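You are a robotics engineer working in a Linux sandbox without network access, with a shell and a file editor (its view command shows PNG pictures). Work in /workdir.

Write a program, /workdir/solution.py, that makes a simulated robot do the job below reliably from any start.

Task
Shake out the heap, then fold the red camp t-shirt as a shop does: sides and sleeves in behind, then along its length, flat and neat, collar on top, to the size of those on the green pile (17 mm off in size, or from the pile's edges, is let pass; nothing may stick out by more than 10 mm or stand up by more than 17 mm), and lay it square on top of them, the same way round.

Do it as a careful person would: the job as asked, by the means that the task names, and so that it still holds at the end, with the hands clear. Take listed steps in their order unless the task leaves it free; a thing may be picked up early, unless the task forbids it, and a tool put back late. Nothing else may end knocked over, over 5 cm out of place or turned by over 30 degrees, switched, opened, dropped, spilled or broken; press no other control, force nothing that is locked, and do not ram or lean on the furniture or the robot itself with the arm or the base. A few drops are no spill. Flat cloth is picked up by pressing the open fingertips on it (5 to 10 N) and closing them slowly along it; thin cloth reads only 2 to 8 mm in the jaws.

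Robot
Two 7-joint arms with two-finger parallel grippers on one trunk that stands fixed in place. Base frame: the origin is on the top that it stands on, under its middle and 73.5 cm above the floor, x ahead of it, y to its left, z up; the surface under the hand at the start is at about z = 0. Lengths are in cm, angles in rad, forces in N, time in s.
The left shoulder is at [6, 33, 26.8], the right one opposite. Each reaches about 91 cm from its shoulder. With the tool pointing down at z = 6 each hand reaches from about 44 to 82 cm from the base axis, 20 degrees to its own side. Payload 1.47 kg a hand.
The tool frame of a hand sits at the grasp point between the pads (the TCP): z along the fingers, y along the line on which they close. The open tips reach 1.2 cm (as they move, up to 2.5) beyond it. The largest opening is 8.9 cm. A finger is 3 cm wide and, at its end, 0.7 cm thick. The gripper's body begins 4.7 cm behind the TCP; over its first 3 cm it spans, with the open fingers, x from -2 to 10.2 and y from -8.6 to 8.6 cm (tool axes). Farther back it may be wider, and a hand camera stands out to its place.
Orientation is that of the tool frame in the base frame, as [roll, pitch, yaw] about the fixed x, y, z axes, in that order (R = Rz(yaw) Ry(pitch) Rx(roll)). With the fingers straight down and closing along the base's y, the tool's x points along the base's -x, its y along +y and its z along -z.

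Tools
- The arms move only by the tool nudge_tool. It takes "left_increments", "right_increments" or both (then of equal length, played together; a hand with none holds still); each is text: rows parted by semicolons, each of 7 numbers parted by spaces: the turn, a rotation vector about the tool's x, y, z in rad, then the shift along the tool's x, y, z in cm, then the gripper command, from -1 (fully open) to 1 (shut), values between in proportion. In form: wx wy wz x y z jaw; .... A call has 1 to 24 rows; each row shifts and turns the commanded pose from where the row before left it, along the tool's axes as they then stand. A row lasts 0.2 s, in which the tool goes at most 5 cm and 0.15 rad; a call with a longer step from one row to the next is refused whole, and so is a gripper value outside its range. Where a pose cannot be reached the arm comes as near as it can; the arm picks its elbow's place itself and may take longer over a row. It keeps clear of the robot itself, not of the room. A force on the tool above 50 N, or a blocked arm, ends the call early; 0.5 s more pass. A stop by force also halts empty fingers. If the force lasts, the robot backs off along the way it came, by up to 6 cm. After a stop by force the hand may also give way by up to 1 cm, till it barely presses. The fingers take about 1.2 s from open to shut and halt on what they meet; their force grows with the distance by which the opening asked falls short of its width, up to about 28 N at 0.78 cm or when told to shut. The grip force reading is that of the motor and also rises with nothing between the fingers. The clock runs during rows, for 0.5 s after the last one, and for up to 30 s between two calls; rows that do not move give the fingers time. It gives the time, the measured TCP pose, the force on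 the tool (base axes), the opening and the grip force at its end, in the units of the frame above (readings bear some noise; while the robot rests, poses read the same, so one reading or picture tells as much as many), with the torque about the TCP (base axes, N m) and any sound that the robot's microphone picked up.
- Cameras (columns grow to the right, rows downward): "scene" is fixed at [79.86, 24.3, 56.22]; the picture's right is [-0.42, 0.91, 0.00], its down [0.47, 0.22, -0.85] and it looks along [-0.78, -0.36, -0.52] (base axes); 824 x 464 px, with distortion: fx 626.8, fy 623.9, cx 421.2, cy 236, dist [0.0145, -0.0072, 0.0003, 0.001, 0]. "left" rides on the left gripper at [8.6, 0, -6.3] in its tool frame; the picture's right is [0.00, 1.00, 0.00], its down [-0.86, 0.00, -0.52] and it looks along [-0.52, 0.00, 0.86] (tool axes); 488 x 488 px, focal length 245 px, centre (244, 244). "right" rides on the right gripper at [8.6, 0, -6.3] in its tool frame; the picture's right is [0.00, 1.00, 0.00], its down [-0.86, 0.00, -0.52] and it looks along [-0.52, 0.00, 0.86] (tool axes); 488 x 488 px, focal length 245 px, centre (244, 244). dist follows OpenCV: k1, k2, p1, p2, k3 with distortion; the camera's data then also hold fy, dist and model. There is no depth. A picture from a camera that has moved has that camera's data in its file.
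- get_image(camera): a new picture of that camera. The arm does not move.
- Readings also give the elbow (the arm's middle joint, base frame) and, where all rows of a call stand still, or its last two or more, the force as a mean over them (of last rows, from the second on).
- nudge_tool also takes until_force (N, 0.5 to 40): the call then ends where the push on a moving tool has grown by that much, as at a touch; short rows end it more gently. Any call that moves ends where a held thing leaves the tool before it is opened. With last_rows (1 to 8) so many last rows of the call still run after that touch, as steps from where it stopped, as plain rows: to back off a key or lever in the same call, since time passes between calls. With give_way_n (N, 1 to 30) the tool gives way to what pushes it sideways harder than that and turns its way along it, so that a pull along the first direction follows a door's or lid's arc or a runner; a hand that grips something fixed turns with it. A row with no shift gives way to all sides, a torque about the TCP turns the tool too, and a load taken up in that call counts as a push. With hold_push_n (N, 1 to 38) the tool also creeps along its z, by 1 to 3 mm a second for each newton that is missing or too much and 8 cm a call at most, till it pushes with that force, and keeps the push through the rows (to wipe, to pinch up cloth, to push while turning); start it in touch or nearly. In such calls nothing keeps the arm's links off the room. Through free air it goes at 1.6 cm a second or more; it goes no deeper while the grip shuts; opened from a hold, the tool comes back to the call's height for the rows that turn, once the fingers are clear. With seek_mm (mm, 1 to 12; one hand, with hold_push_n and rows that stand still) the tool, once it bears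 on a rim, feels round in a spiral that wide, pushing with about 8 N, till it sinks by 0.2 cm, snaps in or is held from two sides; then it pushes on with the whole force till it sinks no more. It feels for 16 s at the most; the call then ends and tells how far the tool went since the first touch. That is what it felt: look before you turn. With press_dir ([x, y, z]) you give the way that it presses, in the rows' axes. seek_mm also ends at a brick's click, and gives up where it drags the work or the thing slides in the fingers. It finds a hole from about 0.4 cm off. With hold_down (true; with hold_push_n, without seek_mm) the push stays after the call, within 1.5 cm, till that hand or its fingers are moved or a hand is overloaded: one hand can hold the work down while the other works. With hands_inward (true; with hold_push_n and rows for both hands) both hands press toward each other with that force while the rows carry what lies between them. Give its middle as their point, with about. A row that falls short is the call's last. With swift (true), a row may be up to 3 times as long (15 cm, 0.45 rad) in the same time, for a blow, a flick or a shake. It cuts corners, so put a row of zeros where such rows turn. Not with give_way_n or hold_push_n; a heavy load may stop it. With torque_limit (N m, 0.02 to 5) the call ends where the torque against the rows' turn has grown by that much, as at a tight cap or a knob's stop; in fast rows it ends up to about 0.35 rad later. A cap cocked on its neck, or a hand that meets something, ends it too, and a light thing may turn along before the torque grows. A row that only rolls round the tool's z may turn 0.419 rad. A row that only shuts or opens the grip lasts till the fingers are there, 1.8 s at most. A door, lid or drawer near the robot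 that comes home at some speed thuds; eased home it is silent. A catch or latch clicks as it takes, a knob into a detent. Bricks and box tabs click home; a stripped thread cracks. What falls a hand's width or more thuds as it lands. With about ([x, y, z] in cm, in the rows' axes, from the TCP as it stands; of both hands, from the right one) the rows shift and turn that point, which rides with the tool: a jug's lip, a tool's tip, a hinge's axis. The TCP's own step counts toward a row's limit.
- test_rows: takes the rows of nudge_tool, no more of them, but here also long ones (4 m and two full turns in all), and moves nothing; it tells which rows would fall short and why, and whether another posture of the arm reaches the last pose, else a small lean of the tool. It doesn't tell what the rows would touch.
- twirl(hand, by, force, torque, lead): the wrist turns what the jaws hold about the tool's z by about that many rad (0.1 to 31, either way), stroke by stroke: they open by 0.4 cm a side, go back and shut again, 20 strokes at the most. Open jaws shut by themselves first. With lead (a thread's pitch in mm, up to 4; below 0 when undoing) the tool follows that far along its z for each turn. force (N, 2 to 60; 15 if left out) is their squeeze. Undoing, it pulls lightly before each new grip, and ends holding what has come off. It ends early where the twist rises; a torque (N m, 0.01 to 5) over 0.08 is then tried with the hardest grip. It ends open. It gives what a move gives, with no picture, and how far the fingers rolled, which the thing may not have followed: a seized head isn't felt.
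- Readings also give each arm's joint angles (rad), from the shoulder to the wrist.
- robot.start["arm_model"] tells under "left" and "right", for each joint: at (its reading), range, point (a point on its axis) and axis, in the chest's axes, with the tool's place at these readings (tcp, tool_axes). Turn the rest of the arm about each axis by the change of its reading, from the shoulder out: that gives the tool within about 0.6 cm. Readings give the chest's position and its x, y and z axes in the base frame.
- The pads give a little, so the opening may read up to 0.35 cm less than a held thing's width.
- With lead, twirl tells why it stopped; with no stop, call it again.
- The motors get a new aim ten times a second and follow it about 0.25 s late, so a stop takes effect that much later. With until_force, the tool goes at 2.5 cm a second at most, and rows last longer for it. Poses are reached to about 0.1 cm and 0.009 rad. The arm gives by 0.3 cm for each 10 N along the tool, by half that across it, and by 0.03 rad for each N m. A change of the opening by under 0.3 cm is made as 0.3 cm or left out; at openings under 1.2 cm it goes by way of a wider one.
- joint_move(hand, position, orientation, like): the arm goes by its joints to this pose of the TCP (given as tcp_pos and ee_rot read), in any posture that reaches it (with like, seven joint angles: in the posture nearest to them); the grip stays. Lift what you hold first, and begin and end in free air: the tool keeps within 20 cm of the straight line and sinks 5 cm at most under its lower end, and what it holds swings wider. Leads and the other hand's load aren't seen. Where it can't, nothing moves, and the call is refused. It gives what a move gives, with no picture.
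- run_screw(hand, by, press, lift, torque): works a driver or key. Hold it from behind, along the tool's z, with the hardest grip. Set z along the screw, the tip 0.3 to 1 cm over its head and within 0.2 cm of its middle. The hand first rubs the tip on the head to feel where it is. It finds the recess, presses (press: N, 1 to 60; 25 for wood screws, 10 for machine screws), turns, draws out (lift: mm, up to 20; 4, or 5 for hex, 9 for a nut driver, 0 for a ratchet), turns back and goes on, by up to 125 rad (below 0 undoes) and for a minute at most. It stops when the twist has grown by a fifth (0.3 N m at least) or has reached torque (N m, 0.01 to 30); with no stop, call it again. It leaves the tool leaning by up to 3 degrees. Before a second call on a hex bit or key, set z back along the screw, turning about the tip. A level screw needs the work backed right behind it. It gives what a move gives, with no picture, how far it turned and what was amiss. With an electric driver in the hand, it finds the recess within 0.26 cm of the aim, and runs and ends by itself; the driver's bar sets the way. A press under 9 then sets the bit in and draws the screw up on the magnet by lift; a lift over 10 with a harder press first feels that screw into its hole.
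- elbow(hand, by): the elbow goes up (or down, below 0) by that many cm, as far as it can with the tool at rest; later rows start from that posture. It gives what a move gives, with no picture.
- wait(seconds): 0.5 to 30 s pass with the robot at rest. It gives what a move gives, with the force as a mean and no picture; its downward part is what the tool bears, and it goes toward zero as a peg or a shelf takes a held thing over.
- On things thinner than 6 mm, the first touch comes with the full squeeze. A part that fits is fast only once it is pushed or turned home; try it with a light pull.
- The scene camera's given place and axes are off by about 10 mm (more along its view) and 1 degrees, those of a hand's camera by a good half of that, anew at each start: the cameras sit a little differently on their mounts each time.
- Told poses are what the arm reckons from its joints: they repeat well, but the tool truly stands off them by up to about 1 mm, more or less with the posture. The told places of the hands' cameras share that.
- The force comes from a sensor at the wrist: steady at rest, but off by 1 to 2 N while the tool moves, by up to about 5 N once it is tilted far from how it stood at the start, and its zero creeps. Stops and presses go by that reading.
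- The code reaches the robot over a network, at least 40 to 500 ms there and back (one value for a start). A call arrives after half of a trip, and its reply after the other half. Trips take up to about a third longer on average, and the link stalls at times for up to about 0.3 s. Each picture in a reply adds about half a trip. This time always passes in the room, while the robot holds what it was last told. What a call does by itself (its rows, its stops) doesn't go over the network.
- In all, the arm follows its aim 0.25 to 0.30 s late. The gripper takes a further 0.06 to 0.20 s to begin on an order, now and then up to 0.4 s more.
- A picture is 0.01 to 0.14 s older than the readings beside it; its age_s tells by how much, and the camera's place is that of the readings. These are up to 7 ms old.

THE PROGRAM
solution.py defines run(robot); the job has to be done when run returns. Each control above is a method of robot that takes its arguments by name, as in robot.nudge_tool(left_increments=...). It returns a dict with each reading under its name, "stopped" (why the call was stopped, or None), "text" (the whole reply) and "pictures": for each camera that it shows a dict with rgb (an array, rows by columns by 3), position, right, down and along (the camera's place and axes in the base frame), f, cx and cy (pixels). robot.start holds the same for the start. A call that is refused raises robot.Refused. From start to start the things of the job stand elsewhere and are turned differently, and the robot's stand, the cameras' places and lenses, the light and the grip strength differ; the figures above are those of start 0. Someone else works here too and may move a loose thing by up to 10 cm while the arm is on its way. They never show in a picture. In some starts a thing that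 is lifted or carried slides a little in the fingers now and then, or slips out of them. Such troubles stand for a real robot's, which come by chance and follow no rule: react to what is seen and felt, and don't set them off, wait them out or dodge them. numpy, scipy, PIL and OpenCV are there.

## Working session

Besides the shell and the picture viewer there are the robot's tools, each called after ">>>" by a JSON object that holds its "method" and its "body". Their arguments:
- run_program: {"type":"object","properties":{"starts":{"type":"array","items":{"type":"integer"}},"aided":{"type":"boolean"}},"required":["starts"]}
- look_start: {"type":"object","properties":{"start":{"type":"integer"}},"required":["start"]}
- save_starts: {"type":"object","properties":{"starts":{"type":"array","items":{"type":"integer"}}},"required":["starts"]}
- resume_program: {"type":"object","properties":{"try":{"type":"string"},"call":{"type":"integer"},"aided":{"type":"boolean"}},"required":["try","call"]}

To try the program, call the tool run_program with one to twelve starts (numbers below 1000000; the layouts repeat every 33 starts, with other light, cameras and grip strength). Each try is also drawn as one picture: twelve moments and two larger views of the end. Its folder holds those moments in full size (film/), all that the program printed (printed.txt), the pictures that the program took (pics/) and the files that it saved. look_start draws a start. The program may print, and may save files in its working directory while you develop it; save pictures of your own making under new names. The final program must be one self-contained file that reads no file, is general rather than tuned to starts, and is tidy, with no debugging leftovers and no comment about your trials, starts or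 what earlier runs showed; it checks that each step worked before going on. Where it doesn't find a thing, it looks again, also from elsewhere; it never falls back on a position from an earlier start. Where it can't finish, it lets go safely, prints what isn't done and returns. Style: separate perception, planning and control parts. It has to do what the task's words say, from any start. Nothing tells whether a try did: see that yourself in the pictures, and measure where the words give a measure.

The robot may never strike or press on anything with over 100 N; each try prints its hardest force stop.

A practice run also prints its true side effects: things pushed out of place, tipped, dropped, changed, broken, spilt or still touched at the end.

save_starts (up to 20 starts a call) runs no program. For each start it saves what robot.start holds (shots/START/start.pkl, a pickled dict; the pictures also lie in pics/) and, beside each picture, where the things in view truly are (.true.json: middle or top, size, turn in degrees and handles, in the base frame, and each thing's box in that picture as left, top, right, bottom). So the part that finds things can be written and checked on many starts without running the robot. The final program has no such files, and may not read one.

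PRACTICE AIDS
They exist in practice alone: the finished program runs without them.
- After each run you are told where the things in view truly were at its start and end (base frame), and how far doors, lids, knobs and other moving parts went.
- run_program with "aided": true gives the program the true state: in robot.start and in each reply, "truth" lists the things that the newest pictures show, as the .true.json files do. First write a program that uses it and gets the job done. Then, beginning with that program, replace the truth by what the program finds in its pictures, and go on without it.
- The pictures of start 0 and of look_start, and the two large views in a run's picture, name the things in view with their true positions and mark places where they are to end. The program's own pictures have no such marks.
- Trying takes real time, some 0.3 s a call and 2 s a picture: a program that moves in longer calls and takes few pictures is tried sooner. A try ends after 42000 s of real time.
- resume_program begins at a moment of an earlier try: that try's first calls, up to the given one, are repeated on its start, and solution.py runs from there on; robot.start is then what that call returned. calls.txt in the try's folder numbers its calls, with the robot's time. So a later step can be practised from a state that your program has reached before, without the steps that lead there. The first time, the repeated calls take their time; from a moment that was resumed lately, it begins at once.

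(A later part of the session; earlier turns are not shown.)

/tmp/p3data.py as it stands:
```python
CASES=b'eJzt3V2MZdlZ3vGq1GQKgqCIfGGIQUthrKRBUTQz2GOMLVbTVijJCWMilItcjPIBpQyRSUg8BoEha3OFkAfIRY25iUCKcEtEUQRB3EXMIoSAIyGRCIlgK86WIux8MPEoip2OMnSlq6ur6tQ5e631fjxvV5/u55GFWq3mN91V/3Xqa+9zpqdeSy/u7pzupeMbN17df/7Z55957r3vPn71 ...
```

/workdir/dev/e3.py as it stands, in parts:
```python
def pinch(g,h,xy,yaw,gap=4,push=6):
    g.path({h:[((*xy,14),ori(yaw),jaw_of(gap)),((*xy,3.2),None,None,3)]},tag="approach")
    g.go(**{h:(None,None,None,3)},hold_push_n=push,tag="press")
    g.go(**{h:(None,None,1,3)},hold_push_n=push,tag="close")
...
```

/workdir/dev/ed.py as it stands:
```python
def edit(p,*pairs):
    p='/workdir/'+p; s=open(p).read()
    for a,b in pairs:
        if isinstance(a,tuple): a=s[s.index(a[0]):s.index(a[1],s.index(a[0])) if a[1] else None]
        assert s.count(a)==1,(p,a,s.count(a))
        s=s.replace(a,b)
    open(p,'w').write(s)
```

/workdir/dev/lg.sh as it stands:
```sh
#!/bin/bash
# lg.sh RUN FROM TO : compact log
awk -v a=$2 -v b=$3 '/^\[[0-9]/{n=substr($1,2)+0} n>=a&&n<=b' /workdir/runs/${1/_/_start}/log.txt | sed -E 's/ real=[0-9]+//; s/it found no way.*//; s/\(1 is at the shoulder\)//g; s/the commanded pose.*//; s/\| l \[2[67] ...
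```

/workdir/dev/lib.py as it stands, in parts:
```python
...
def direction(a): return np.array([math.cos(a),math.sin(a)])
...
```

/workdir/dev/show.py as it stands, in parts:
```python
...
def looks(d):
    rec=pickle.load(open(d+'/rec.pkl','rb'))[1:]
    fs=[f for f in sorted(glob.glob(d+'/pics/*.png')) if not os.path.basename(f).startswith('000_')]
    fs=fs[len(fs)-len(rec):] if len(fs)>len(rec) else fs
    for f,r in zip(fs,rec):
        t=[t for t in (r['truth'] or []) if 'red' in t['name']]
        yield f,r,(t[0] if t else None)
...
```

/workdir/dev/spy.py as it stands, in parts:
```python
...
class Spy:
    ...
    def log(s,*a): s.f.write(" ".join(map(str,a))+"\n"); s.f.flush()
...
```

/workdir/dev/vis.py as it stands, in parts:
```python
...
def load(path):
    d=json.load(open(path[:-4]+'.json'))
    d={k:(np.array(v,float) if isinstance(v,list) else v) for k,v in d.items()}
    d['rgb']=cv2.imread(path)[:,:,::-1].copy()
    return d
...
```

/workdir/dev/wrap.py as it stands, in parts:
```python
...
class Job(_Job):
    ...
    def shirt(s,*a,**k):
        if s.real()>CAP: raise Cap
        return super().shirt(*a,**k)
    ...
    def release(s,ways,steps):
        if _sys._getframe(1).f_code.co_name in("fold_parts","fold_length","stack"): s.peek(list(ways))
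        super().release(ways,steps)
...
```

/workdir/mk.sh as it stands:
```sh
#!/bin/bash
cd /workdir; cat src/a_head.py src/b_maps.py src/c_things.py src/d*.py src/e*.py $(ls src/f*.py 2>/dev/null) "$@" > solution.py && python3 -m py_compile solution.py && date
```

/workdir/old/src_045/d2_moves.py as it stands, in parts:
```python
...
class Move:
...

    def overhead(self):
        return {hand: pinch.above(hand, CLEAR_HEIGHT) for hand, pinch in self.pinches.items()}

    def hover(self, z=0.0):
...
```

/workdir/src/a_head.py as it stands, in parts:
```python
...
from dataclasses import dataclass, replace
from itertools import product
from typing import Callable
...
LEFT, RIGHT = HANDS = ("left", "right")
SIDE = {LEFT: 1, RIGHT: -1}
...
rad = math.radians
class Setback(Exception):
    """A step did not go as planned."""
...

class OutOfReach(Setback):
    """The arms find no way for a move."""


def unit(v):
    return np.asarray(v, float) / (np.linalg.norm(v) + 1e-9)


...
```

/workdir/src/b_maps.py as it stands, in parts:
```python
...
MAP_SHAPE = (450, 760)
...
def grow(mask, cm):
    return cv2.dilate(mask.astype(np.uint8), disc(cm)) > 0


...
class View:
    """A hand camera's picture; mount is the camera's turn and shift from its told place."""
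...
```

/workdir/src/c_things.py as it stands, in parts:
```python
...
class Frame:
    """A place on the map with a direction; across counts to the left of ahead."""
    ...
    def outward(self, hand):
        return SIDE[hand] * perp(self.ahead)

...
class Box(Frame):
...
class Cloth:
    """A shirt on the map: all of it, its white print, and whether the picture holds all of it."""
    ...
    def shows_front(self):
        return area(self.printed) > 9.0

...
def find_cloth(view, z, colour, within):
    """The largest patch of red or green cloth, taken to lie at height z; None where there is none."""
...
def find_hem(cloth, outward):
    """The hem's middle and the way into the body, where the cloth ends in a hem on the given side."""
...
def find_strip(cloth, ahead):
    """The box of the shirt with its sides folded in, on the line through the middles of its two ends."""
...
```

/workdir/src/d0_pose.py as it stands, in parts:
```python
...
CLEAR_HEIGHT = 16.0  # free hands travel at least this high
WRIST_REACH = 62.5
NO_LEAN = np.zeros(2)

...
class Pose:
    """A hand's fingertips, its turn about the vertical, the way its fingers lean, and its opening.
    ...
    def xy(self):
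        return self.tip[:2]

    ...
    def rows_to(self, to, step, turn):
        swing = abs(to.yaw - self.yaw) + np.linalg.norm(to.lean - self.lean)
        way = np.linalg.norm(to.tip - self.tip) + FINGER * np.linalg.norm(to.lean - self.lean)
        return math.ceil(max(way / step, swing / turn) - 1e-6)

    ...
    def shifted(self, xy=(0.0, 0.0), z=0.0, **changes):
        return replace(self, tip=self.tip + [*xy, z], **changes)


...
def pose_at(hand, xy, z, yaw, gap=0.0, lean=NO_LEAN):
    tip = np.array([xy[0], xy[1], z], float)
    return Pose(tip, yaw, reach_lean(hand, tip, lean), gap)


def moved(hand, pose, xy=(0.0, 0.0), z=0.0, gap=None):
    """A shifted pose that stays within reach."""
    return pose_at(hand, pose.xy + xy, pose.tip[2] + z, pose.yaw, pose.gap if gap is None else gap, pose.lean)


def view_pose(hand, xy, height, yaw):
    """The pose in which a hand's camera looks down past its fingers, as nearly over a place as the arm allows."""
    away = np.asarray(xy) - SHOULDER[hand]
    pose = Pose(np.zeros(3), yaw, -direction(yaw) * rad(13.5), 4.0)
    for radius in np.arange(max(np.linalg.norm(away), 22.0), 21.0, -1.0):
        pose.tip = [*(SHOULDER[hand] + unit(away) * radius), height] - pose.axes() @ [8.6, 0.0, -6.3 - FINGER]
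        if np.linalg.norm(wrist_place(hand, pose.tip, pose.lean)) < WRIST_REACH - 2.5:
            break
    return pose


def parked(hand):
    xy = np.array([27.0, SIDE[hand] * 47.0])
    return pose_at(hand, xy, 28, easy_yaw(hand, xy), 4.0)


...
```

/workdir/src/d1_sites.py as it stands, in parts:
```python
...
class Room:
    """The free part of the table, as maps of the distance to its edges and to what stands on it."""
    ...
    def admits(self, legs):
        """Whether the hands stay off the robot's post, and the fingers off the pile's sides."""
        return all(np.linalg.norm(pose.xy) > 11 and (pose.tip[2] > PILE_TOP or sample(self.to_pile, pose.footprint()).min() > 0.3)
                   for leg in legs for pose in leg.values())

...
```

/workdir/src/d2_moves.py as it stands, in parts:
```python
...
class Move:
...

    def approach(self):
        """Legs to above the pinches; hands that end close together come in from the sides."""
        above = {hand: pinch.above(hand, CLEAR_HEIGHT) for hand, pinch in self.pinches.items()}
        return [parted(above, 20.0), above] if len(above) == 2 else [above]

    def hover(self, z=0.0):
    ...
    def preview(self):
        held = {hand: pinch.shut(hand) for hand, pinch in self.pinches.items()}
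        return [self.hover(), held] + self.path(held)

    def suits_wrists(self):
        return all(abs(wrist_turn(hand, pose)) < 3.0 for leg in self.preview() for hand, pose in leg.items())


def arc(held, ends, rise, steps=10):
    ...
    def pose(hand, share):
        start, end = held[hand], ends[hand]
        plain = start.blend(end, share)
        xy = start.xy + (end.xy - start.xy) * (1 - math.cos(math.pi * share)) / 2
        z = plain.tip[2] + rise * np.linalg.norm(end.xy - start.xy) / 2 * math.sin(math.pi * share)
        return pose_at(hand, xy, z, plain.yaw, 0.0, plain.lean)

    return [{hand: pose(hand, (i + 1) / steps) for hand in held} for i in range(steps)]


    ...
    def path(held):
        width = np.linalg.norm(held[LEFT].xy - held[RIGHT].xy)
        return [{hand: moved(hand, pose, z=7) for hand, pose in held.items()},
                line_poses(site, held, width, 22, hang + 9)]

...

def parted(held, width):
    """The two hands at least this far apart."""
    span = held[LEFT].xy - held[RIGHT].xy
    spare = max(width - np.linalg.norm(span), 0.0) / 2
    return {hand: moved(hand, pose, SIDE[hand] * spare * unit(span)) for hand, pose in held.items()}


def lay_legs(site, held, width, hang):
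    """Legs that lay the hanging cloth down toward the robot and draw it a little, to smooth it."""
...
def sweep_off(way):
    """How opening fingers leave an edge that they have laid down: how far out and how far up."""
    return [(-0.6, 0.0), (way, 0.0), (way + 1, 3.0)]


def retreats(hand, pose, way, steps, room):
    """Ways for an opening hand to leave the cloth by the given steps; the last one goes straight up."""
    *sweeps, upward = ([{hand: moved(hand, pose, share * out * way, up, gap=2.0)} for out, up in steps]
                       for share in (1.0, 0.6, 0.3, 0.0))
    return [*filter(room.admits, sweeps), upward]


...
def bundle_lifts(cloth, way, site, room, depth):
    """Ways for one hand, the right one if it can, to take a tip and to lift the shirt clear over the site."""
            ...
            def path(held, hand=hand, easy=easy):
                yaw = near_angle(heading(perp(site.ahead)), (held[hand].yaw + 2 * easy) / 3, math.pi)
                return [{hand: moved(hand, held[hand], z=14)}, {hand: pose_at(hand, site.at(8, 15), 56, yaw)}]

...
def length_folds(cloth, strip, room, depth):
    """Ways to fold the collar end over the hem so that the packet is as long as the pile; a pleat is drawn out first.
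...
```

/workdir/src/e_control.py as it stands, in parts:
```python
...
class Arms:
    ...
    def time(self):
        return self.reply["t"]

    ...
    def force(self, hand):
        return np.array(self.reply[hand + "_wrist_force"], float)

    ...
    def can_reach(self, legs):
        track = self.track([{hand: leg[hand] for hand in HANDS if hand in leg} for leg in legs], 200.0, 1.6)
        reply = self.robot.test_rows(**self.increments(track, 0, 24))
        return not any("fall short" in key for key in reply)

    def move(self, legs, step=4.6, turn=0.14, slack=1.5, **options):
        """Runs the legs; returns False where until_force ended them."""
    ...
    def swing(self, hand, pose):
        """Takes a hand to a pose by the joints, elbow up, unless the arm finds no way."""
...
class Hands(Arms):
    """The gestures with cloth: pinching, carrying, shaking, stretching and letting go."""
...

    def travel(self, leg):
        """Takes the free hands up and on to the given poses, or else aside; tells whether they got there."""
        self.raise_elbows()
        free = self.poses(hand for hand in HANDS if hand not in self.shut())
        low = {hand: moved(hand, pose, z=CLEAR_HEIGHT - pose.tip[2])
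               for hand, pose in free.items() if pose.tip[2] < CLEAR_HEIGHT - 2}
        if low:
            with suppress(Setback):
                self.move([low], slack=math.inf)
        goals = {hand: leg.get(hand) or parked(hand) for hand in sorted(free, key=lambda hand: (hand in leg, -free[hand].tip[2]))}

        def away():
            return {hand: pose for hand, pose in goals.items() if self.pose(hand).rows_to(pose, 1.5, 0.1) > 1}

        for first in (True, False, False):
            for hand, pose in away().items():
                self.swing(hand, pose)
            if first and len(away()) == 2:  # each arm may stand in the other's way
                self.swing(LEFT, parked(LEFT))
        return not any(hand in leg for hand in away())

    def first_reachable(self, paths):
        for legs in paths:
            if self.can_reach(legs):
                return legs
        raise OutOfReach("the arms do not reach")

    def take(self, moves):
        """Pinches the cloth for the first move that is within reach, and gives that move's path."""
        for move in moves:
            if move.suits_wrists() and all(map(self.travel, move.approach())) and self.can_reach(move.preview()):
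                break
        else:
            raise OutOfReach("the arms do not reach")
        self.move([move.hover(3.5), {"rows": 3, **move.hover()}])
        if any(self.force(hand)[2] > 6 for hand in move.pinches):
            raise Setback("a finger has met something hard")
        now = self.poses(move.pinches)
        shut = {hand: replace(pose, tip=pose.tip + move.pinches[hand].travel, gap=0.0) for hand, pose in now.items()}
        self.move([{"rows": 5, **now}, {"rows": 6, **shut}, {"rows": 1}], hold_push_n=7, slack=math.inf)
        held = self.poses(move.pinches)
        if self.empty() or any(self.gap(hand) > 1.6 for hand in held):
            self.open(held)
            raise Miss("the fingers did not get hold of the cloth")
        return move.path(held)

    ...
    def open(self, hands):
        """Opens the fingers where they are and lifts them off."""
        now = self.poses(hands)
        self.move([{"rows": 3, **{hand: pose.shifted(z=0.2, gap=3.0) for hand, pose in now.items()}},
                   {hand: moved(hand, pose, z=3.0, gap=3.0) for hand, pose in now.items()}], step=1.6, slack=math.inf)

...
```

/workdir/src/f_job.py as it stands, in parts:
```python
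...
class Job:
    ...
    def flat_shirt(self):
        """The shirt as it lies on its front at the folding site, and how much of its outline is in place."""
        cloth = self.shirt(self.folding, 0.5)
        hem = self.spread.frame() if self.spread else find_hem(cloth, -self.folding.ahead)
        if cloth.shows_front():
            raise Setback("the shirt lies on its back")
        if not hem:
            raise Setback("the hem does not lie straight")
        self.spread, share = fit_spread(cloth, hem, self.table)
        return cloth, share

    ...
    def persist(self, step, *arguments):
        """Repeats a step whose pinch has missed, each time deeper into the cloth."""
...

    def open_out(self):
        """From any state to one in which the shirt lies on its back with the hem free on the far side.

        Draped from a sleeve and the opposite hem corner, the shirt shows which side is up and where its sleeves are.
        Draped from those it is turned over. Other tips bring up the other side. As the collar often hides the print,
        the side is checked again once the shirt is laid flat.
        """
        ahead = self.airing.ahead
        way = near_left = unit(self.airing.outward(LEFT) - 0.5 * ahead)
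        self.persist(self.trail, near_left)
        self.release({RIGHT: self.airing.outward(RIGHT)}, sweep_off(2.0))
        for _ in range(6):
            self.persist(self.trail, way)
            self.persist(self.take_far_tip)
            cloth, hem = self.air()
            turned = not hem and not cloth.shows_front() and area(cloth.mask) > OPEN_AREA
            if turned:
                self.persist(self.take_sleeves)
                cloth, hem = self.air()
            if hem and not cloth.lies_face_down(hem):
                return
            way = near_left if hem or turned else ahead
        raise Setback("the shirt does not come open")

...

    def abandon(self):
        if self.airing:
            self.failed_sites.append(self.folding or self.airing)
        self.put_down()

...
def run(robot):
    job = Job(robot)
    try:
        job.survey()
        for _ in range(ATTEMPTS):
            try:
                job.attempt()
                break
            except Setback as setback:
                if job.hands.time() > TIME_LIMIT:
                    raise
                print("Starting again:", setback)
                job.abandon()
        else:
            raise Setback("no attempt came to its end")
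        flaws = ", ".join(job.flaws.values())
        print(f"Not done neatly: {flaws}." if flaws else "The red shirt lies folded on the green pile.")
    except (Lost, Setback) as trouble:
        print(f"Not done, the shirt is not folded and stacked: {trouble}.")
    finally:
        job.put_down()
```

View /workdir/dev/m1.png

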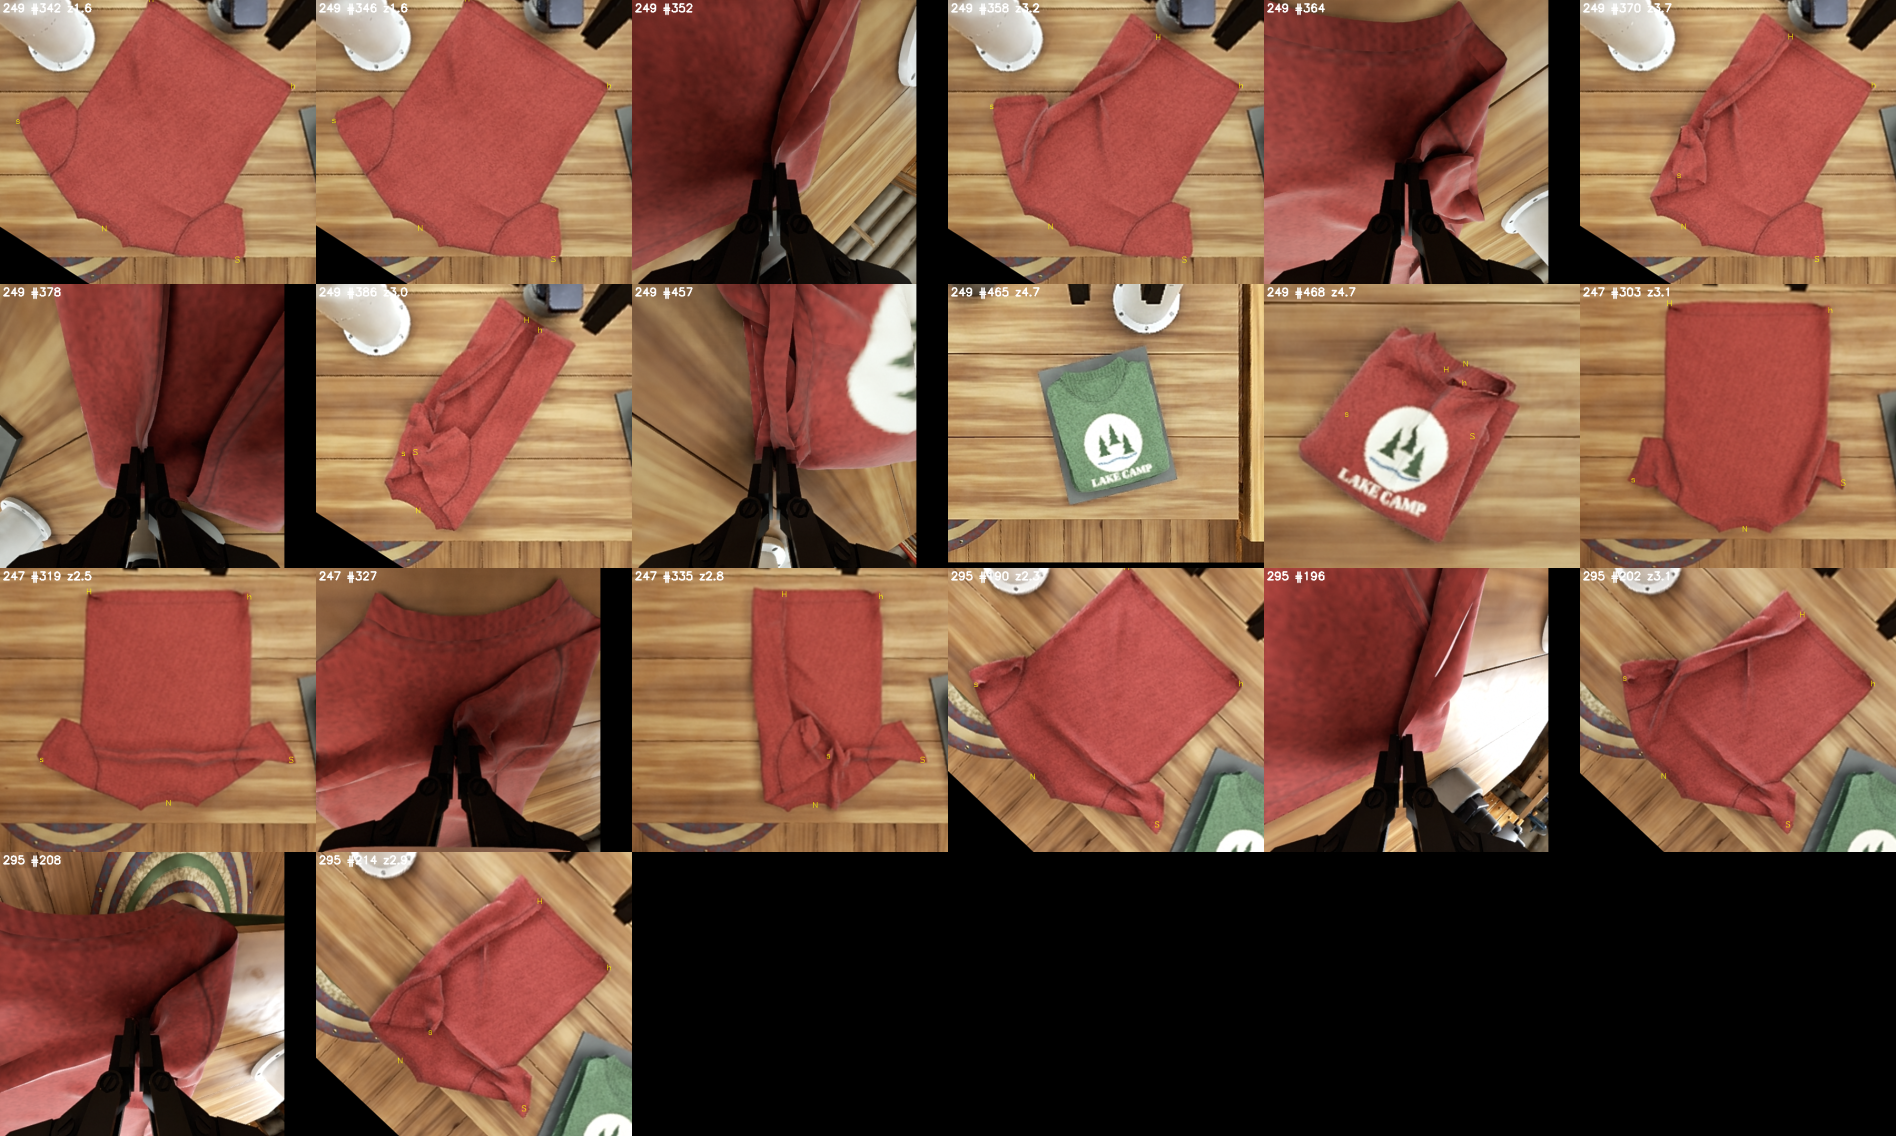

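View /workdir/dev/m.png

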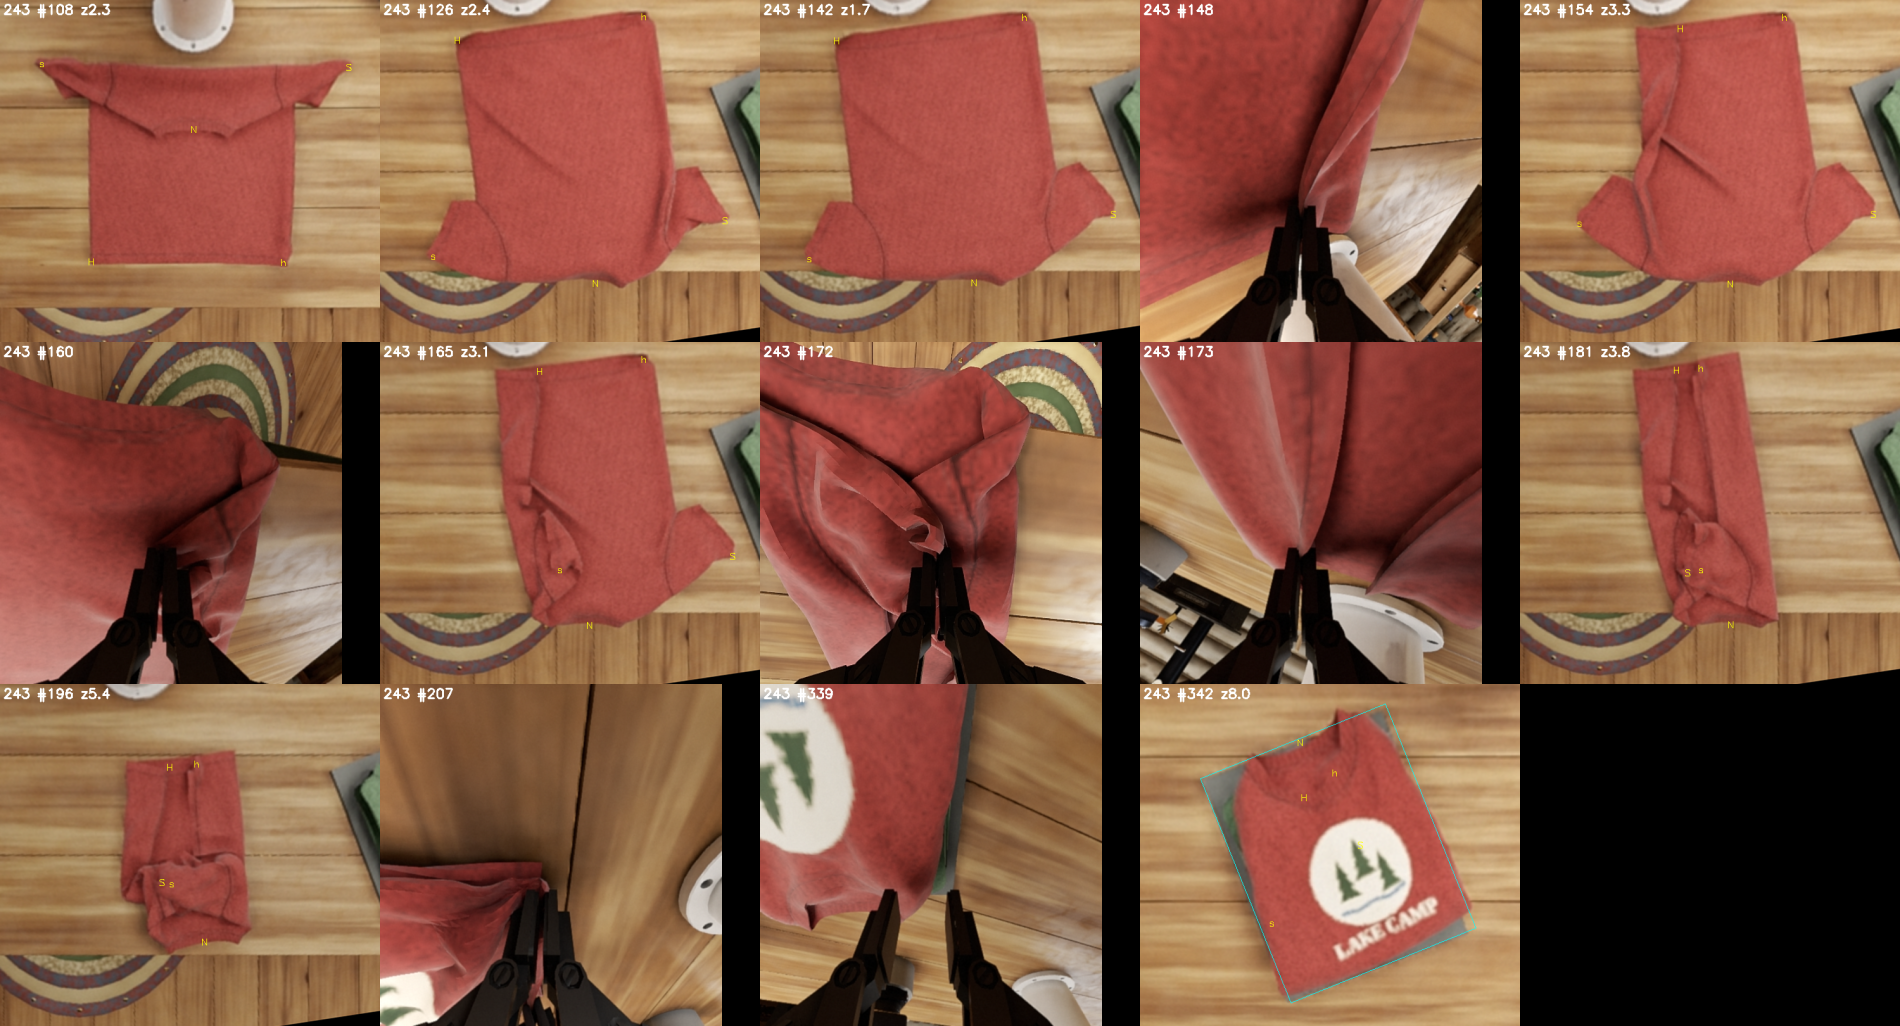

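```bash
cd /workdir; dev/lg.sh 052_249 386 452 | grep test | cut -c1-260; cat > dev/hh.py <<'EOF'
import re,glob,numpy as np,sys
for d in sorted(glob.glob('/workdir/runs/0[345]*')):
    try: L=open(d+'/log.txt').read().split('\n')
    except: continue
    for l in L:
        m=re.match(r'\[(\d+)\] (\S+).*\| l (\[.*?\]) F(\[.*?\]).*\| r (\[.*?\]) F(\[.*?\])',l)
        if not m: continue
        pl,fl,pr,fr=(np.array(eval(m.group(i))) for i in (3,4,5,6)); u=(pl-pr)/np.linalg.norm(pl-pr)
        if min(np.linalg.norm(fl[:2]),np.linalg.norm(fr[:2]))>5 and np.linalg.norm((fl+fr)[:2])<0.5*np.linalg.norm(fl[:2]) and 'take/take' not in l or max(np.linalg.norm(fl),np.linalg.norm(fr))>22:
            print(d[-12:],m.group(1),m.group(2),pl,pr,fl,fr,'apart' if fl@u>0 else 'pull')
EOF
python3 dev/hh.py | tail -50
```

```text
[391] test take/can_reach r (row 11: the arm would meet the robot's body; short by 5.7 cm and 0.035 rad; another posture of the arm reache
[396] test take/can_reach r (row 11: joint 4, 7 at its end ; short by 2.3 cm and 0.0 rad; another posture of the arm
[401] test take/can_reach r (row 11: joint 4, 7 at its end ; short by 8.7 cm and 0.052 rad; another posture of the a
[406] test take/can_reach r (row 11: joint 4, 7 at its end ; short by 4.6 cm and 0.017 rad; another posture of the a
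[411] test take/can_reach r (row 11: joint 4, 7 at its end ; short by 7.8 cm and 0.052 rad; another posture of the a
[416] test take/can_reach r (row 11: joint 4, 7 at its end ; short by 3.4 cm and 0.017 rad; another posture of the a
[421] test take/can_reach r (row 11: joint 4, 7 at its end ; short by 9.6 cm and 0.07 rad; another posture of the ar
[426] test take/can_reach r (row 11: joint 4, 7 at its end ; short by 4.5 cm and 0.017 rad; another posture of the a
[431] test take/can_reach r (row 11: joint 4, 7 at its end ; short by 7.9 cm and 0.07 rad; another posture of the ar
[436] test take/can_reach r (row 11: joint 4, 7 at its end ; short by 3.5 cm and 0.017 rad; another posture of the a
[441] test take/can_reach r (row 11: joint 4, 7 at its end ; short by 11.0 cm and 0.105 rad; another posture of the 
[446] test take/can_reach r (row 11: joint 4, 7 at its end ; short by 5.7 cm and 0.035 rad; another posture of the a
[451] test take/can_reach
/032_start36 108 pull_sleeves/carry [54.2 10.2  3.2] [ 53.4 -34.8   3.1] [-0.4 -5.9  0.4] [0.  5.3 0.9] pull
/032_start36 140 pull_sleeves/carry [53.7 10.3  3.2] [ 53.9 -33.6   3. ] [  0.2 -11.9   0.6] [-0.5 10.9  0.4] pull
/036_start54 148 take/travel [16.8  5.8 18.7] [13.7 -9.1 17.9] [ 1.4 11.8  5.9] [ -1.5 -11.3  -7.3] apart
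/036_start54 149 travel/raise_elbows [16.8  5.6 18.8] [13.7 -9.  17.9] [3.1 9.8 5.9] [-3.1 -9.4 -6.6] apart
/036_start54 152 put_down/travel [16.8  5.2 18.8] [13.7 -9.8 18.2] [ 3.7 15.6 15.2] [ -3.5 -15.1 -16.2] apart
041_start163 377 look/travel [23.1  3.1 18.1] [14.3 -6.8 18.3] [1.8 5.2 1.2] [-2.7 -5.7 -1.3] apart
052_start249 455 fold_length/carry [27.1 -6.5  4.1] [ 20.2 -18.8   4.5] [13.7 34.2 -1. ] [-11.7 -34.    2.3] apart
052_start249 462 look/travel [21.7 -5.2 18.5] [ 14.8 -16.3  18.3] [0.4 6.6 4.9] [ 1.1 -6.2 -5.3] apart
```

```bash
cd /workdir; python3 - <<'EOF'
import sys; sys.path.insert(0,'/workdir/dev')
from ed import edit
edit('src/a_head.py',('''class OutOfReach(Setback):
    """The arms find no way for a move."""
''','''class OutOfReach(Setback):
    """The arms find no way for a move."""


class WrongSideUp(Setback):
    """The shirt has come to lie flat with its print upward."""
'''))
edit('src/d0_pose.py',('''WRIST_REACH = 62.5
''','''ELBOW_ROOM = 20.0  # hands nearer to each other than this have to mind each other's wrists
WRIST_REACH = 62.5
'''),('''def view_pose(''','''def parted(poses, width):
    """The hands, if there are two, at least this far apart."""
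    if len(poses) < 2:
        return poses
    span = poses[LEFT].xy - poses[RIGHT].xy
    spare = max(width - np.linalg.norm(span), 0.0) / 2
    return {hand: moved(hand, pose, SIDE[hand] * spare * unit(span)) for hand, pose in poses.items()}


def abreast(wanted):
    """The wanted poses brought within reach; a wrist gives way where the other one then leans toward it."""
    poses = {hand: moved(hand, pose) for hand, pose in wanted.items()}
    for hand, neighbour in permutations(wanted, 2):
        span = wanted[neighbour].xy - wanted[hand].xy
        crowding = (moved(neighbour, wanted[neighbour]).lean - wanted[neighbour].lean) @ unit(span)
        if crowding > 0 and np.linalg.norm(span) < ELBOW_ROOM:
            poses[hand] = moved(hand, replace(wanted[hand], lean=wanted[hand].lean + 1.3 * crowding * unit(span)))
    return poses


def view_pose('''))
edit('src/a_head.py',('from itertools import product','from itertools import permutations, product'))
edit('src/d2_moves.py',('''    def approach(self):
        """Legs to above the pinches; hands that end close together come in from the sides."""
        above = {hand: pinch.above(hand, CLEAR_HEIGHT) for hand, pinch in self.pinches.items()}
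        return [parted(above, 20.0), above] if len(above) == 2 else [above]
''','''    def overhead(self):
        return {hand: pinch.above(hand, CLEAR_HEIGHT) for hand, pinch in self.pinches.items()}
'''),('''        return pose_at(hand, xy, z, plain.yaw, 0.0, plain.lean)

    return [{hand: pose(hand, (i + 1) / steps) for hand in held} for i in range(steps)]
''','''        return Pose(np.array([*xy, z]), plain.yaw, plain.lean, 0.0)

    return [abreast({hand: pose(hand, (i + 1) / steps) for hand in held}) for i in range(steps)]
'''),('''def parted(held, width):
    """The two hands at least this far apart."""
    span = held[LEFT].xy - held[RIGHT].xy
    spare = max(width - np.linalg.norm(span), 0.0) / 2
    return {hand: moved(hand, pose, SIDE[hand] * spare * unit(span)) for hand, pose in held.items()}


''',''))
edit('src/e_control.py',('''                self.move([low], slack=math.inf)
''','''                self.move([parted(low, ELBOW_ROOM)], slack=math.inf)
'''),('''
        def away():
            return {hand: pose for hand, pose in goals.items() if self.pose(hand).rows_to(pose, 1.5, 0.1) > 1}

        for first in (True, False, False):
            for hand, pose in away().items():
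                self.swing(hand, pose)
            if first and len(away()) == 2:  # each arm may stand in the other's way
                self.swing(LEFT, parked(LEFT))
        return not any(hand in leg for hand in away())
''','''        for first in (True, False, False):
            for hand, pose in self.away(goals).items():
                self.swing(hand, pose)
            if first and len(self.away(goals)) == 2:  # each arm may stand in the other's way
                self.swing(LEFT, parked(LEFT))
        return not any(hand in leg for hand in self.away(goals))

    def approach(self, leg):
        """Travels to the poses; hands that end close together come in from the sides."""
        if self.away(leg):
            self.travel(parted(leg, ELBOW_ROOM))
        return self.travel(leg)
'''),('''    def travel(self, leg):
''','''    def away(self, leg):
        """Those of the poses that their hands are not in yet."""
        return {hand: pose for hand, pose in leg.items() if self.pose(hand).rows_to(pose, 1.5, 0.1) > 1}

    def travel(self, leg):
'''),('all(map(self.travel, move.approach()))','self.approach(move.overhead())'),
('self.force(hand)[2] > 6 for','self.force(hand)[2] > 12 for'))
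edit('src/f_job.py',('''raise Setback("the shirt lies on its back")''','''raise WrongSideUp("the shirt lies on its back")'''),
('''        way = near_left = unit(self.airing.outward(LEFT) - 0.5 * ahead)
        self.persist(self.trail, near_left)
        self.release({RIGHT: self.airing.outward(RIGHT)}, sweep_off(2.0))
''','''        near_left = unit(self.airing.outward(LEFT) - 0.5 * ahead)
        way = self.first_tip(near_left)
'''),('''    def open_out(self):
''','''    def first_tip(self, way):
        """The way to a free tip. A heap is shaken out to get one; of a spread shirt it is the sleeve that brings the back up."""
        cloth = self.shirt(self.airing, 1.0)
        hem = find_hem(cloth, -self.airing.ahead)
        if hem:
            return unit(hem.outward(LEFT if cloth.shows_front() else RIGHT) + 0.5 * hem.ahead)
        self.persist(self.trail, way)
        self.release({RIGHT: self.airing.outward(RIGHT)}, sweep_off(2.0))
        return way

    def open_out(self):
'''),('''    def abandon(self):
        if self.airing:
''','''    def abandon(self, setback):
        if self.airing and not isinstance(setback, WrongSideUp):
'''),('job.abandon()','job.abandon(setback)'))
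EOF
grep -n "approach\|overhead" dev/mock.py dev/wrap.py; cat dev/mock.py | head -80
```

```text
import sys,pickle; sys.path.insert(0,'/workdir')
import solution as S; from solution import *
L=pickle.load(open('/workdir/dev/layouts.pkl','rb')); l=L[int(sys.argv[1])]
class Mock:
    class Refused(Exception): pass
    def __init__(s):
        s.start=pickle.load(open('/workdir/shots/8/start.pkl','rb')); s.rep={k:v for k,v in s.start.items()}; s.t=0
    def nudge_tool(s,**k):
        r=dict(s.rep); r['stopped']=None; r['text']=''; r['t']=s.t
        for h in HANDS:
            if h+'_increments' not in k: continue
            R=Rotation.from_euler('xyz',r[h+'_ee_rot']).as_matrix(); p=np.array(r[h+'_tcp_pos'],float); j=list(r[h+'_joint angles']); rows=k[h+'_increments'].split(';'); assert len(rows)<=24
            for row in rows:
                v=np.array(row.split(),float); m=3 if k.get('swift') else 1
                assert np.linalg.norm(v[3:6])<=5*m and np.linalg.norm(v[:3])<=.15*m,(row,k)
                a=heading(p[:2]-SHOULDER[h]); p=p+R@v[3:6]; R=R@Rotation.from_rotvec(v[:3]).as_matrix(); j[6]+=SIDE[h]*(-v[2]-(heading(p[:2]-SHOULDER[h])-a))
            r[h+'_tcp_pos']=list(p); r[h+'_ee_rot']=Rotation.from_matrix(R).as_euler('xyz'); r[h+'_joint angles']=j; r[h+'_finger_gap']=max(0.3,(1-v[6])/2*8.9)
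        s.t+=len(rows)*.2+.7; s.rep=r
        f=sys._getframe(1); n=[]
        while f: n.append(f.f_code.co_name); f=f.f_back
        if '-v' in sys.argv: print(f"{s.t:.0f}",'/'.join(n[1:4][::-1]),len(rows),*[(np.round(r[h+'_tcp_pos']).tolist(),round(r[h+'_joint angles'][6],1)) for h in HANDS])
        return r
    def joint_move(s,hand,position,orientation,like):
        r=dict(s.rep); r['stopped']=None; r['text']=''; s.t+=3; r['t']=s.t
        r[hand+'_tcp_pos']=position; r[hand+'_ee_rot']=orientation; r[hand+'_joint angles']=like; s.rep=r
        if '-v' in sys.argv: print(f"{s.t:.0f} swing",hand,np.round(position),round(like[6],1))
        return r
    def elbow(s,hand,by): return s.rep
    def wait(s,seconds): return s.rep
    def test_rows(s,**k): return {}
    def get_image(s,camera): return {"pictures":{camera:s.start['pictures'][camera]}}
def poly(F,pts,white=None):
    m=np.zeros(MAP_SHAPE,np.uint8); cv2.fillPoly(m,[to_cell(np.array([F.at(*p) for p in pts])).round().astype(np.int32)],1)
    return Cloth(m>0,distance_map(F.at(*white))<4 if white else m>9,True)
P=Box(l["pile"][0],-l["pile"][1],*l["pile"][2:]); rect=lambda w,a,b:[[w,a],[w,b],[-w,b],[-w,a]]
def survey(s):
    s.table=np.unpackbits(l['table']).reshape(MAP_SHAPE)>0; s.mounts={h:np.zeros(6) for h in HANDS}; s.places={"red":np.array([40,-5.]),"green":P.centre}
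    for leg in SURVEY: s.hands.travel(leg)
Job.survey=survey; cnt={}
def fc(view,z,colour,within):
    f=sys._getframe(1); n=[]
    while f:
        n.append(f.f_code.co_name)
        if 'self' in f.f_locals and isinstance(f.f_locals['self'],Job): J=f.f_locals['self']; loc=f.f_locals if f.f_code.co_name=='fold_parts' else locals().get('loc',{})
        f=f.f_back
    if colour=='green' and 'inspect' in n: return None
    if colour=='green': return poly(P,rect(9,-10.8,10.8),(0,4))
    A,F=J.airing,J.folding
    if 'trail' in n or 'take_far_tip' in n: return poly(A,[[18,15],[0,22],[-28,15],[0,8]])
    if 'air' in n:
        cnt['o']=cnt.get('o',0)+1
        if cnt['o']>2: return poly(Frame(A.at(0,31),-A.ahead),OUTLINE,(0,20))
    if 'take_sleeves' in n or 'open_out' in n: return poly(A,[[24,-1],[-25,-1],[-16,29],[8,22]])
    if 'take_hem' in n: return poly(Frame(A.at(0,31),-A.ahead),OUTLINE)
    if 'inspect' in n or 'check_landing' in n: return poly(P,rect(9.3,-11,11),(0,4))
    if 'packet' in n: return poly(F,rect(9.3,-4,18.3),(0,12))
    if 'strip' in n:
        c=poly(F,rect(9.3,-2,40)); return replace(c,mask=c.mask&J.table)
    if 'smooth_out' in n:
        cnt['p']=cnt.get('p',0)+1
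        if cnt['p']<=2: return poly(F,np.clip(OUTLINE,[-21.5,-9],[21.5,99])-[0,2])
    if loc.get('side')==LEFT: return poly(F,np.clip(OUTLINE,[-9.3,-9],[99,99])-[0,2])
    return poly(F,OUTLINE-[0,2])
S.find_cloth=fc; S.ATTEMPTS=2
run(Mock())
```

```bash
cd /workdir; python3 - <<'EOF'
import sys; sys.path.insert(0,'/workdir/dev')
from ed import edit
edit('src/e_control.py',('''        if self.away(leg):
            self.travel(parted(leg, ELBOW_ROOM))
        return self.travel(leg)
''','''        return all(map(self.travel, [parted(leg, ELBOW_ROOM), leg] if self.away(leg) else [leg]))
'''))
EOF
cat > dev/mkp6.py <<'EOF'
import sys,zlib,base64; sys.path.insert(0,'/workdir/dev')
from sh import *
cases=[]
for s,n,kind in [('052_start249',386,'length'),('045_start202',346,'length')]+[('052_start%d'%s,n,'flat') for s,n in [(235,196),(235,308),(247,85),(247,146),(262,276),(268,86),(268,203),(295,84),(295,385),(249,165),(249,263)]]:
    d=f'/workdir/runs/{s}'; N=pickle.load(open(d+'/rec.pkl','rb'))[0]['notes']; table=np.unpackbits(N['table'])[:np.prod(MAP_SHAPE)].reshape(MAP_SHAPE).astype(bool)
    f,r,t=min(looks(d),key=lambda x:abs(x[1]['n']-n)); c=find_cloth(View(r['cam'],load(f),N['mounts'][r['cam']]),0.8,'red',grow(table,6))
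    F=N['folding'] if kind=='length' else N['airing']
    if not F: F=dict(centre=np.array([13.,-5]),ahead=direction(rad(-33)))
    cases.append((f'{s}#{r["n"]}',kind,bytes(N['table']),np.packbits(c.mask).tobytes(),np.packbits(c.printed).tobytes(),[N['pile'][k].tolist() for k in('centre','ahead')],[F[k].tolist() for k in('centre','ahead')],t['own_corners']))
open('/tmp/p3data.py','w').write('CASES=%r\n'%base64.b64encode(zlib.compress(pickle.dumps(cases))))
EOF
python3 dev/mkp6.py
cat > dev/probe6.py <<'EOF'
import time as _tm, zlib, base64, pickle as _pk
def run(robot):
    A=Hands(robot); f=open("log.txt","w"); t0=_tm.time()
    def P(*a): print(*a,f"[{A.time():.0f}s]",file=f,flush=True)
    def S(n): P("    ",n,*[f"{h[0]} {A.pose(h).tip.round(1)} lean{np.degrees(A.pose(h).lean).round()} F{A.force(h)}" for h in HANDS])
    A.move([{h:A.pose(h).shifted(gap=2) for h in HANDS},{"rows":4}],slack=99); A.asked={h:2 for h in HANDS}
    un=lambda b:np.unpackbits(np.frombuffer(b,np.uint8)).reshape(MAP_SHAPE)>0
    for name,kind,T,m,pr,pile,F,own in _pk.loads(zlib.decompress(base64.b64decode(CASES))):
        T=un(T); c=Cloth(un(m),un(pr),True); room=Room(T,Box(*np.array(pile),18.6,22.6)); F=Frame(*np.array(F))
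        P(name,kind); A.travel({})
        def first(moves):
            for i,m in enumerate(moves):
                if room.admits(m.preview()) and m.suits_wrists() and A.approach(m.overhead()) and A.can_reach(m.preview()):
                    P("   option",i,{h:p.xy.round(1) for h,p in m.pinches.items()}); return m
            P("   none")
        if kind=="length":
            st=find_strip(c,F.ahead); m=first(length_folds(c,st,room,0.0)); legs=[{h:replace(p,gap=2) for h,p in l.items()} for l in m.preview()]
            A.move(legs[-3:-1],slack=99); S("apex"); A.move(legs[-1:],step=3.5,slack=99); S("end")
            A.release([retreats(h,A.pose(h),-st.ahead,sweep_off(4.8),room) for h in HANDS]); S("off")
            mv=A.move
            def logged(*a,**k): r=mv(*a,**k); S("rise"); return r
            A.move=logged; A.travel({}); A.move=mv
        else:
            hem=find_hem(c,-F.ahead); P("   hem",hem and hem.centre.round(),c.shows_front(),own)
            if hem: first(bundle_lifts(c,unit(hem.outward(LEFT if c.shows_front() else RIGHT)+0.5*hem.ahead),F,room,0.0))
EOF
./mk.sh /tmp/p3data.py dev/probe6.py
```

```text
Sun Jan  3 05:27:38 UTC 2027
```

>>> {"method": "run_program", "body": {"starts": [1], "aided": true}}

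```text
start 1: the program ran to its end; ended at 148 s after 132 calls; force stops 0; side effects: none; picture: runs/053_start1/film.png
truly, at the start (base frame, cm): red camp t-shirt middle [49.4, -4.7, 2.9], its own corners (two of the hem, then the upper outer ends) [[43.9, -2.6, 0.1], [50.2, -2.2, 0.1], [57.0, -0.2, 0.2], [43.0, -8.7, 0.1]], the middle of its top edge [55.3, -4.4, 1.7], 20% lying open; folded green t-shirt middle [51.8, 41.4, 4.0], turned 102.0 degrees; folded green t-shirt middle [51.9, 40.5, 1.9], turned 99.0 degrees; shirt board middle [52.2, 41.2, 0.5], turned 100.0 degrees
truly, at the end (base frame, cm): red camp t-shirt middle [49.4, -4.7, 2.9], its own corners (two of the hem, then the upper outer ends) [[43.9, -2.6, 0.1], [50.2, -2.2, 0.1], [57.0, -0.2, 0.2], [43.0, -8.7, 0.1]], the middle of its top edge [55.3, -4.4, 1.7], 20% lying open; folded green t-shirt middle [51.8, 41.4, 4.0], turned 102.0 degrees; folded green t-shirt middle [51.9, 40.5, 1.9], turned 99.0 degrees; shirt board middle [52.2, 41.2, 0.5], turned 100.0 degrees
```

```bash
cd /workdir; cat runs/053_start1/log.txt | cut -c1-230; cat runs/053_start1/printed.txt
```

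```text
052_start249#386 length [3s]
   option 36 {'left': array([ 43.8, -18.8]), 'right': array([ 36.2, -29.8])} [40s]
     apex l [ 45.1 -20.   19.2] lean[ 17. -29.] F[-0.5  0.1  0. ] r [ 37.8 -31.2  19. ] lean[13.  2.] F[-0.1 -0.2  0. ] [42s]
     end l [27.8 -9.   1.8] lean[  3. -32.] F[-0.2  0.   0.1] r [ 20.7 -20.3   1.6] lean[ 12. -12.] F[ 0.2 -0.4  0. ] [46s]
     off l [22.9 -5.8  4.7] lean[  3. -32.] F[-0.2  0.  -0.2] r [ 15.9 -17.2   4.7] lean[ 12. -12.] F[ 0.  -0.3 -0.3] [49s]
     rise l [24.7 -2.9 16. ] lean[  3. -32.] F[-0.3  0.1  0.1] r [ 14.2 -19.9  16. ] lean[ 12. -12.] F[-0.1 -0.2 -0.3] [50s]
045_start202#346 length [57s]
   option 60 {'left': array([47.6, -8.5]), 'right': array([ 38.4, -17.4])} [90s]
     apex l [39.7 -0.5 18.6] lean[ -2. -16.] F[0.1 0.2 0.3] r [30.4 -9.4 18.7] lean[16.  1.] F[ 0.2  0.  -0.2] [91s]
     end l [25.5 14.1  1.6] lean[ -3. -15.] F[-0.5  0.1  0.1] r [16.1  5.3  1.7] lean[22. -6.] F[ 0.1 -0.1  0. ] [94s]
     off l [21.5 18.2  4.6] lean[ -7. -11.] F[-0.1 -0.1 -0.2] r [12.1  9.4  4.8] lean[22. -6.] F[ 0.2 -0.2  0. ] [97s]
     rise l [24.3 20.6 16. ] lean[ -7. -11.] F[-0.2  0.4 -0.2] r [ 9.5  7.  15.9] lean[22. -6.] F[ 0.  -0.4  0.1] [98s]
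052_start235#196 flat [103s]
   hem [13.  6.] True [[20.1, 19.0, 1.3], [7.2, -7.6, 2.0], [29.7, -32.6, -0.7], [46.9, 7.2, 0.1]] [103s]
   option 0 {'right': array([47.1,  5.5])} [106s]
052_start235#308 flat [106s]
   hem [19. 12.] True [[29.0, 23.8, 1.5], [10.1, 0.0, 1.4], [32.8, -25.7, 2.5], [59.8, 6.4, 0.9]] [108s]
   option 0 {'right': array([57.9,  6.3])} [111s]
052_start247#85 flat [111s]
   hem [ 23. -13.] True [[22.7, 2.4, 0.5], [22.9, -28.2, 1.9], [55.4, -38.3, 1.0], [55.3, 8.2, 1.1]] [114s]
   option 0 {'right': array([54.6,  6.9])} [117s]
052_start247#146 flat [117s]
   hem [ 23. -10.] True [[23.9, 4.8, 1.4], [22.9, -25.6, 2.0], [54.4, -37.5, 0.9], [52.6, 5.2, 0.7]] [121s]
   option 0 {'right': array([52.3,  4.2])} [124s]
052_start262#276 flat [124s]
   hem None True [[28.0, 9.8, 1.3], [6.3, -12.3, 1.3], [31.5, -38.3, 2.0], [47.7, -8.5, 0.1]] [127s]
052_start268#86 flat [127s]
   hem [13.  6.] True [[18.6, 19.6, 1.4], [6.7, -6.3, 1.8], [30.2, -30.6, 0.5], [52.3, 11.8, 0.7]] [127s]
   option 0 {'right': array([50.2, 10.8])} [131s]
052_start268#203 flat [131s]
   hem [19. 13.] True [[29.8, 23.9, 1.6], [9.3, 1.6, 1.6], [25.9, -28.0, 0.7], [60.0, 5.9, 0.3]] [134s]
   option 0 {'right': array([57.7,  5.6])} [137s]
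052_start295#84 flat [137s]
   hem None True [[27.7, 10.1, 1.1], [6.2, -11.5, 1.1], [25.3, -41.0, 0.2], [56.5, -7.2, 1.4]] [141s]
052_start295#385 flat [141s]
   hem None False [[3.7, -21.5, 1.5], [22.6, 3.1, 1.4], [53.3, -6.9, 0.1], [22.7, -37.0, 0.1]] [141s]
052_start249#165 flat [141s]
   hem [10. -6.] False [[7.5, -21.0, 1.3], [12.4, 8.8, 1.7], [45.9, 11.8, 0.8], [41.4, -33.0, 1.3]] [141s]
   option 0 {'right': array([ 39.6, -32.5])} [144s]
052_start249#262 flat [144s]
   hem [10. -7.] False [[6.2, -22.4, 1.6], [13.5, 8.0, 1.1], [48.7, 8.3, 0.4], [33.0, -38.3, 0.8]] [146s]
   option 0 {'right': array([ 33.3, -36.3])} [148s]
```

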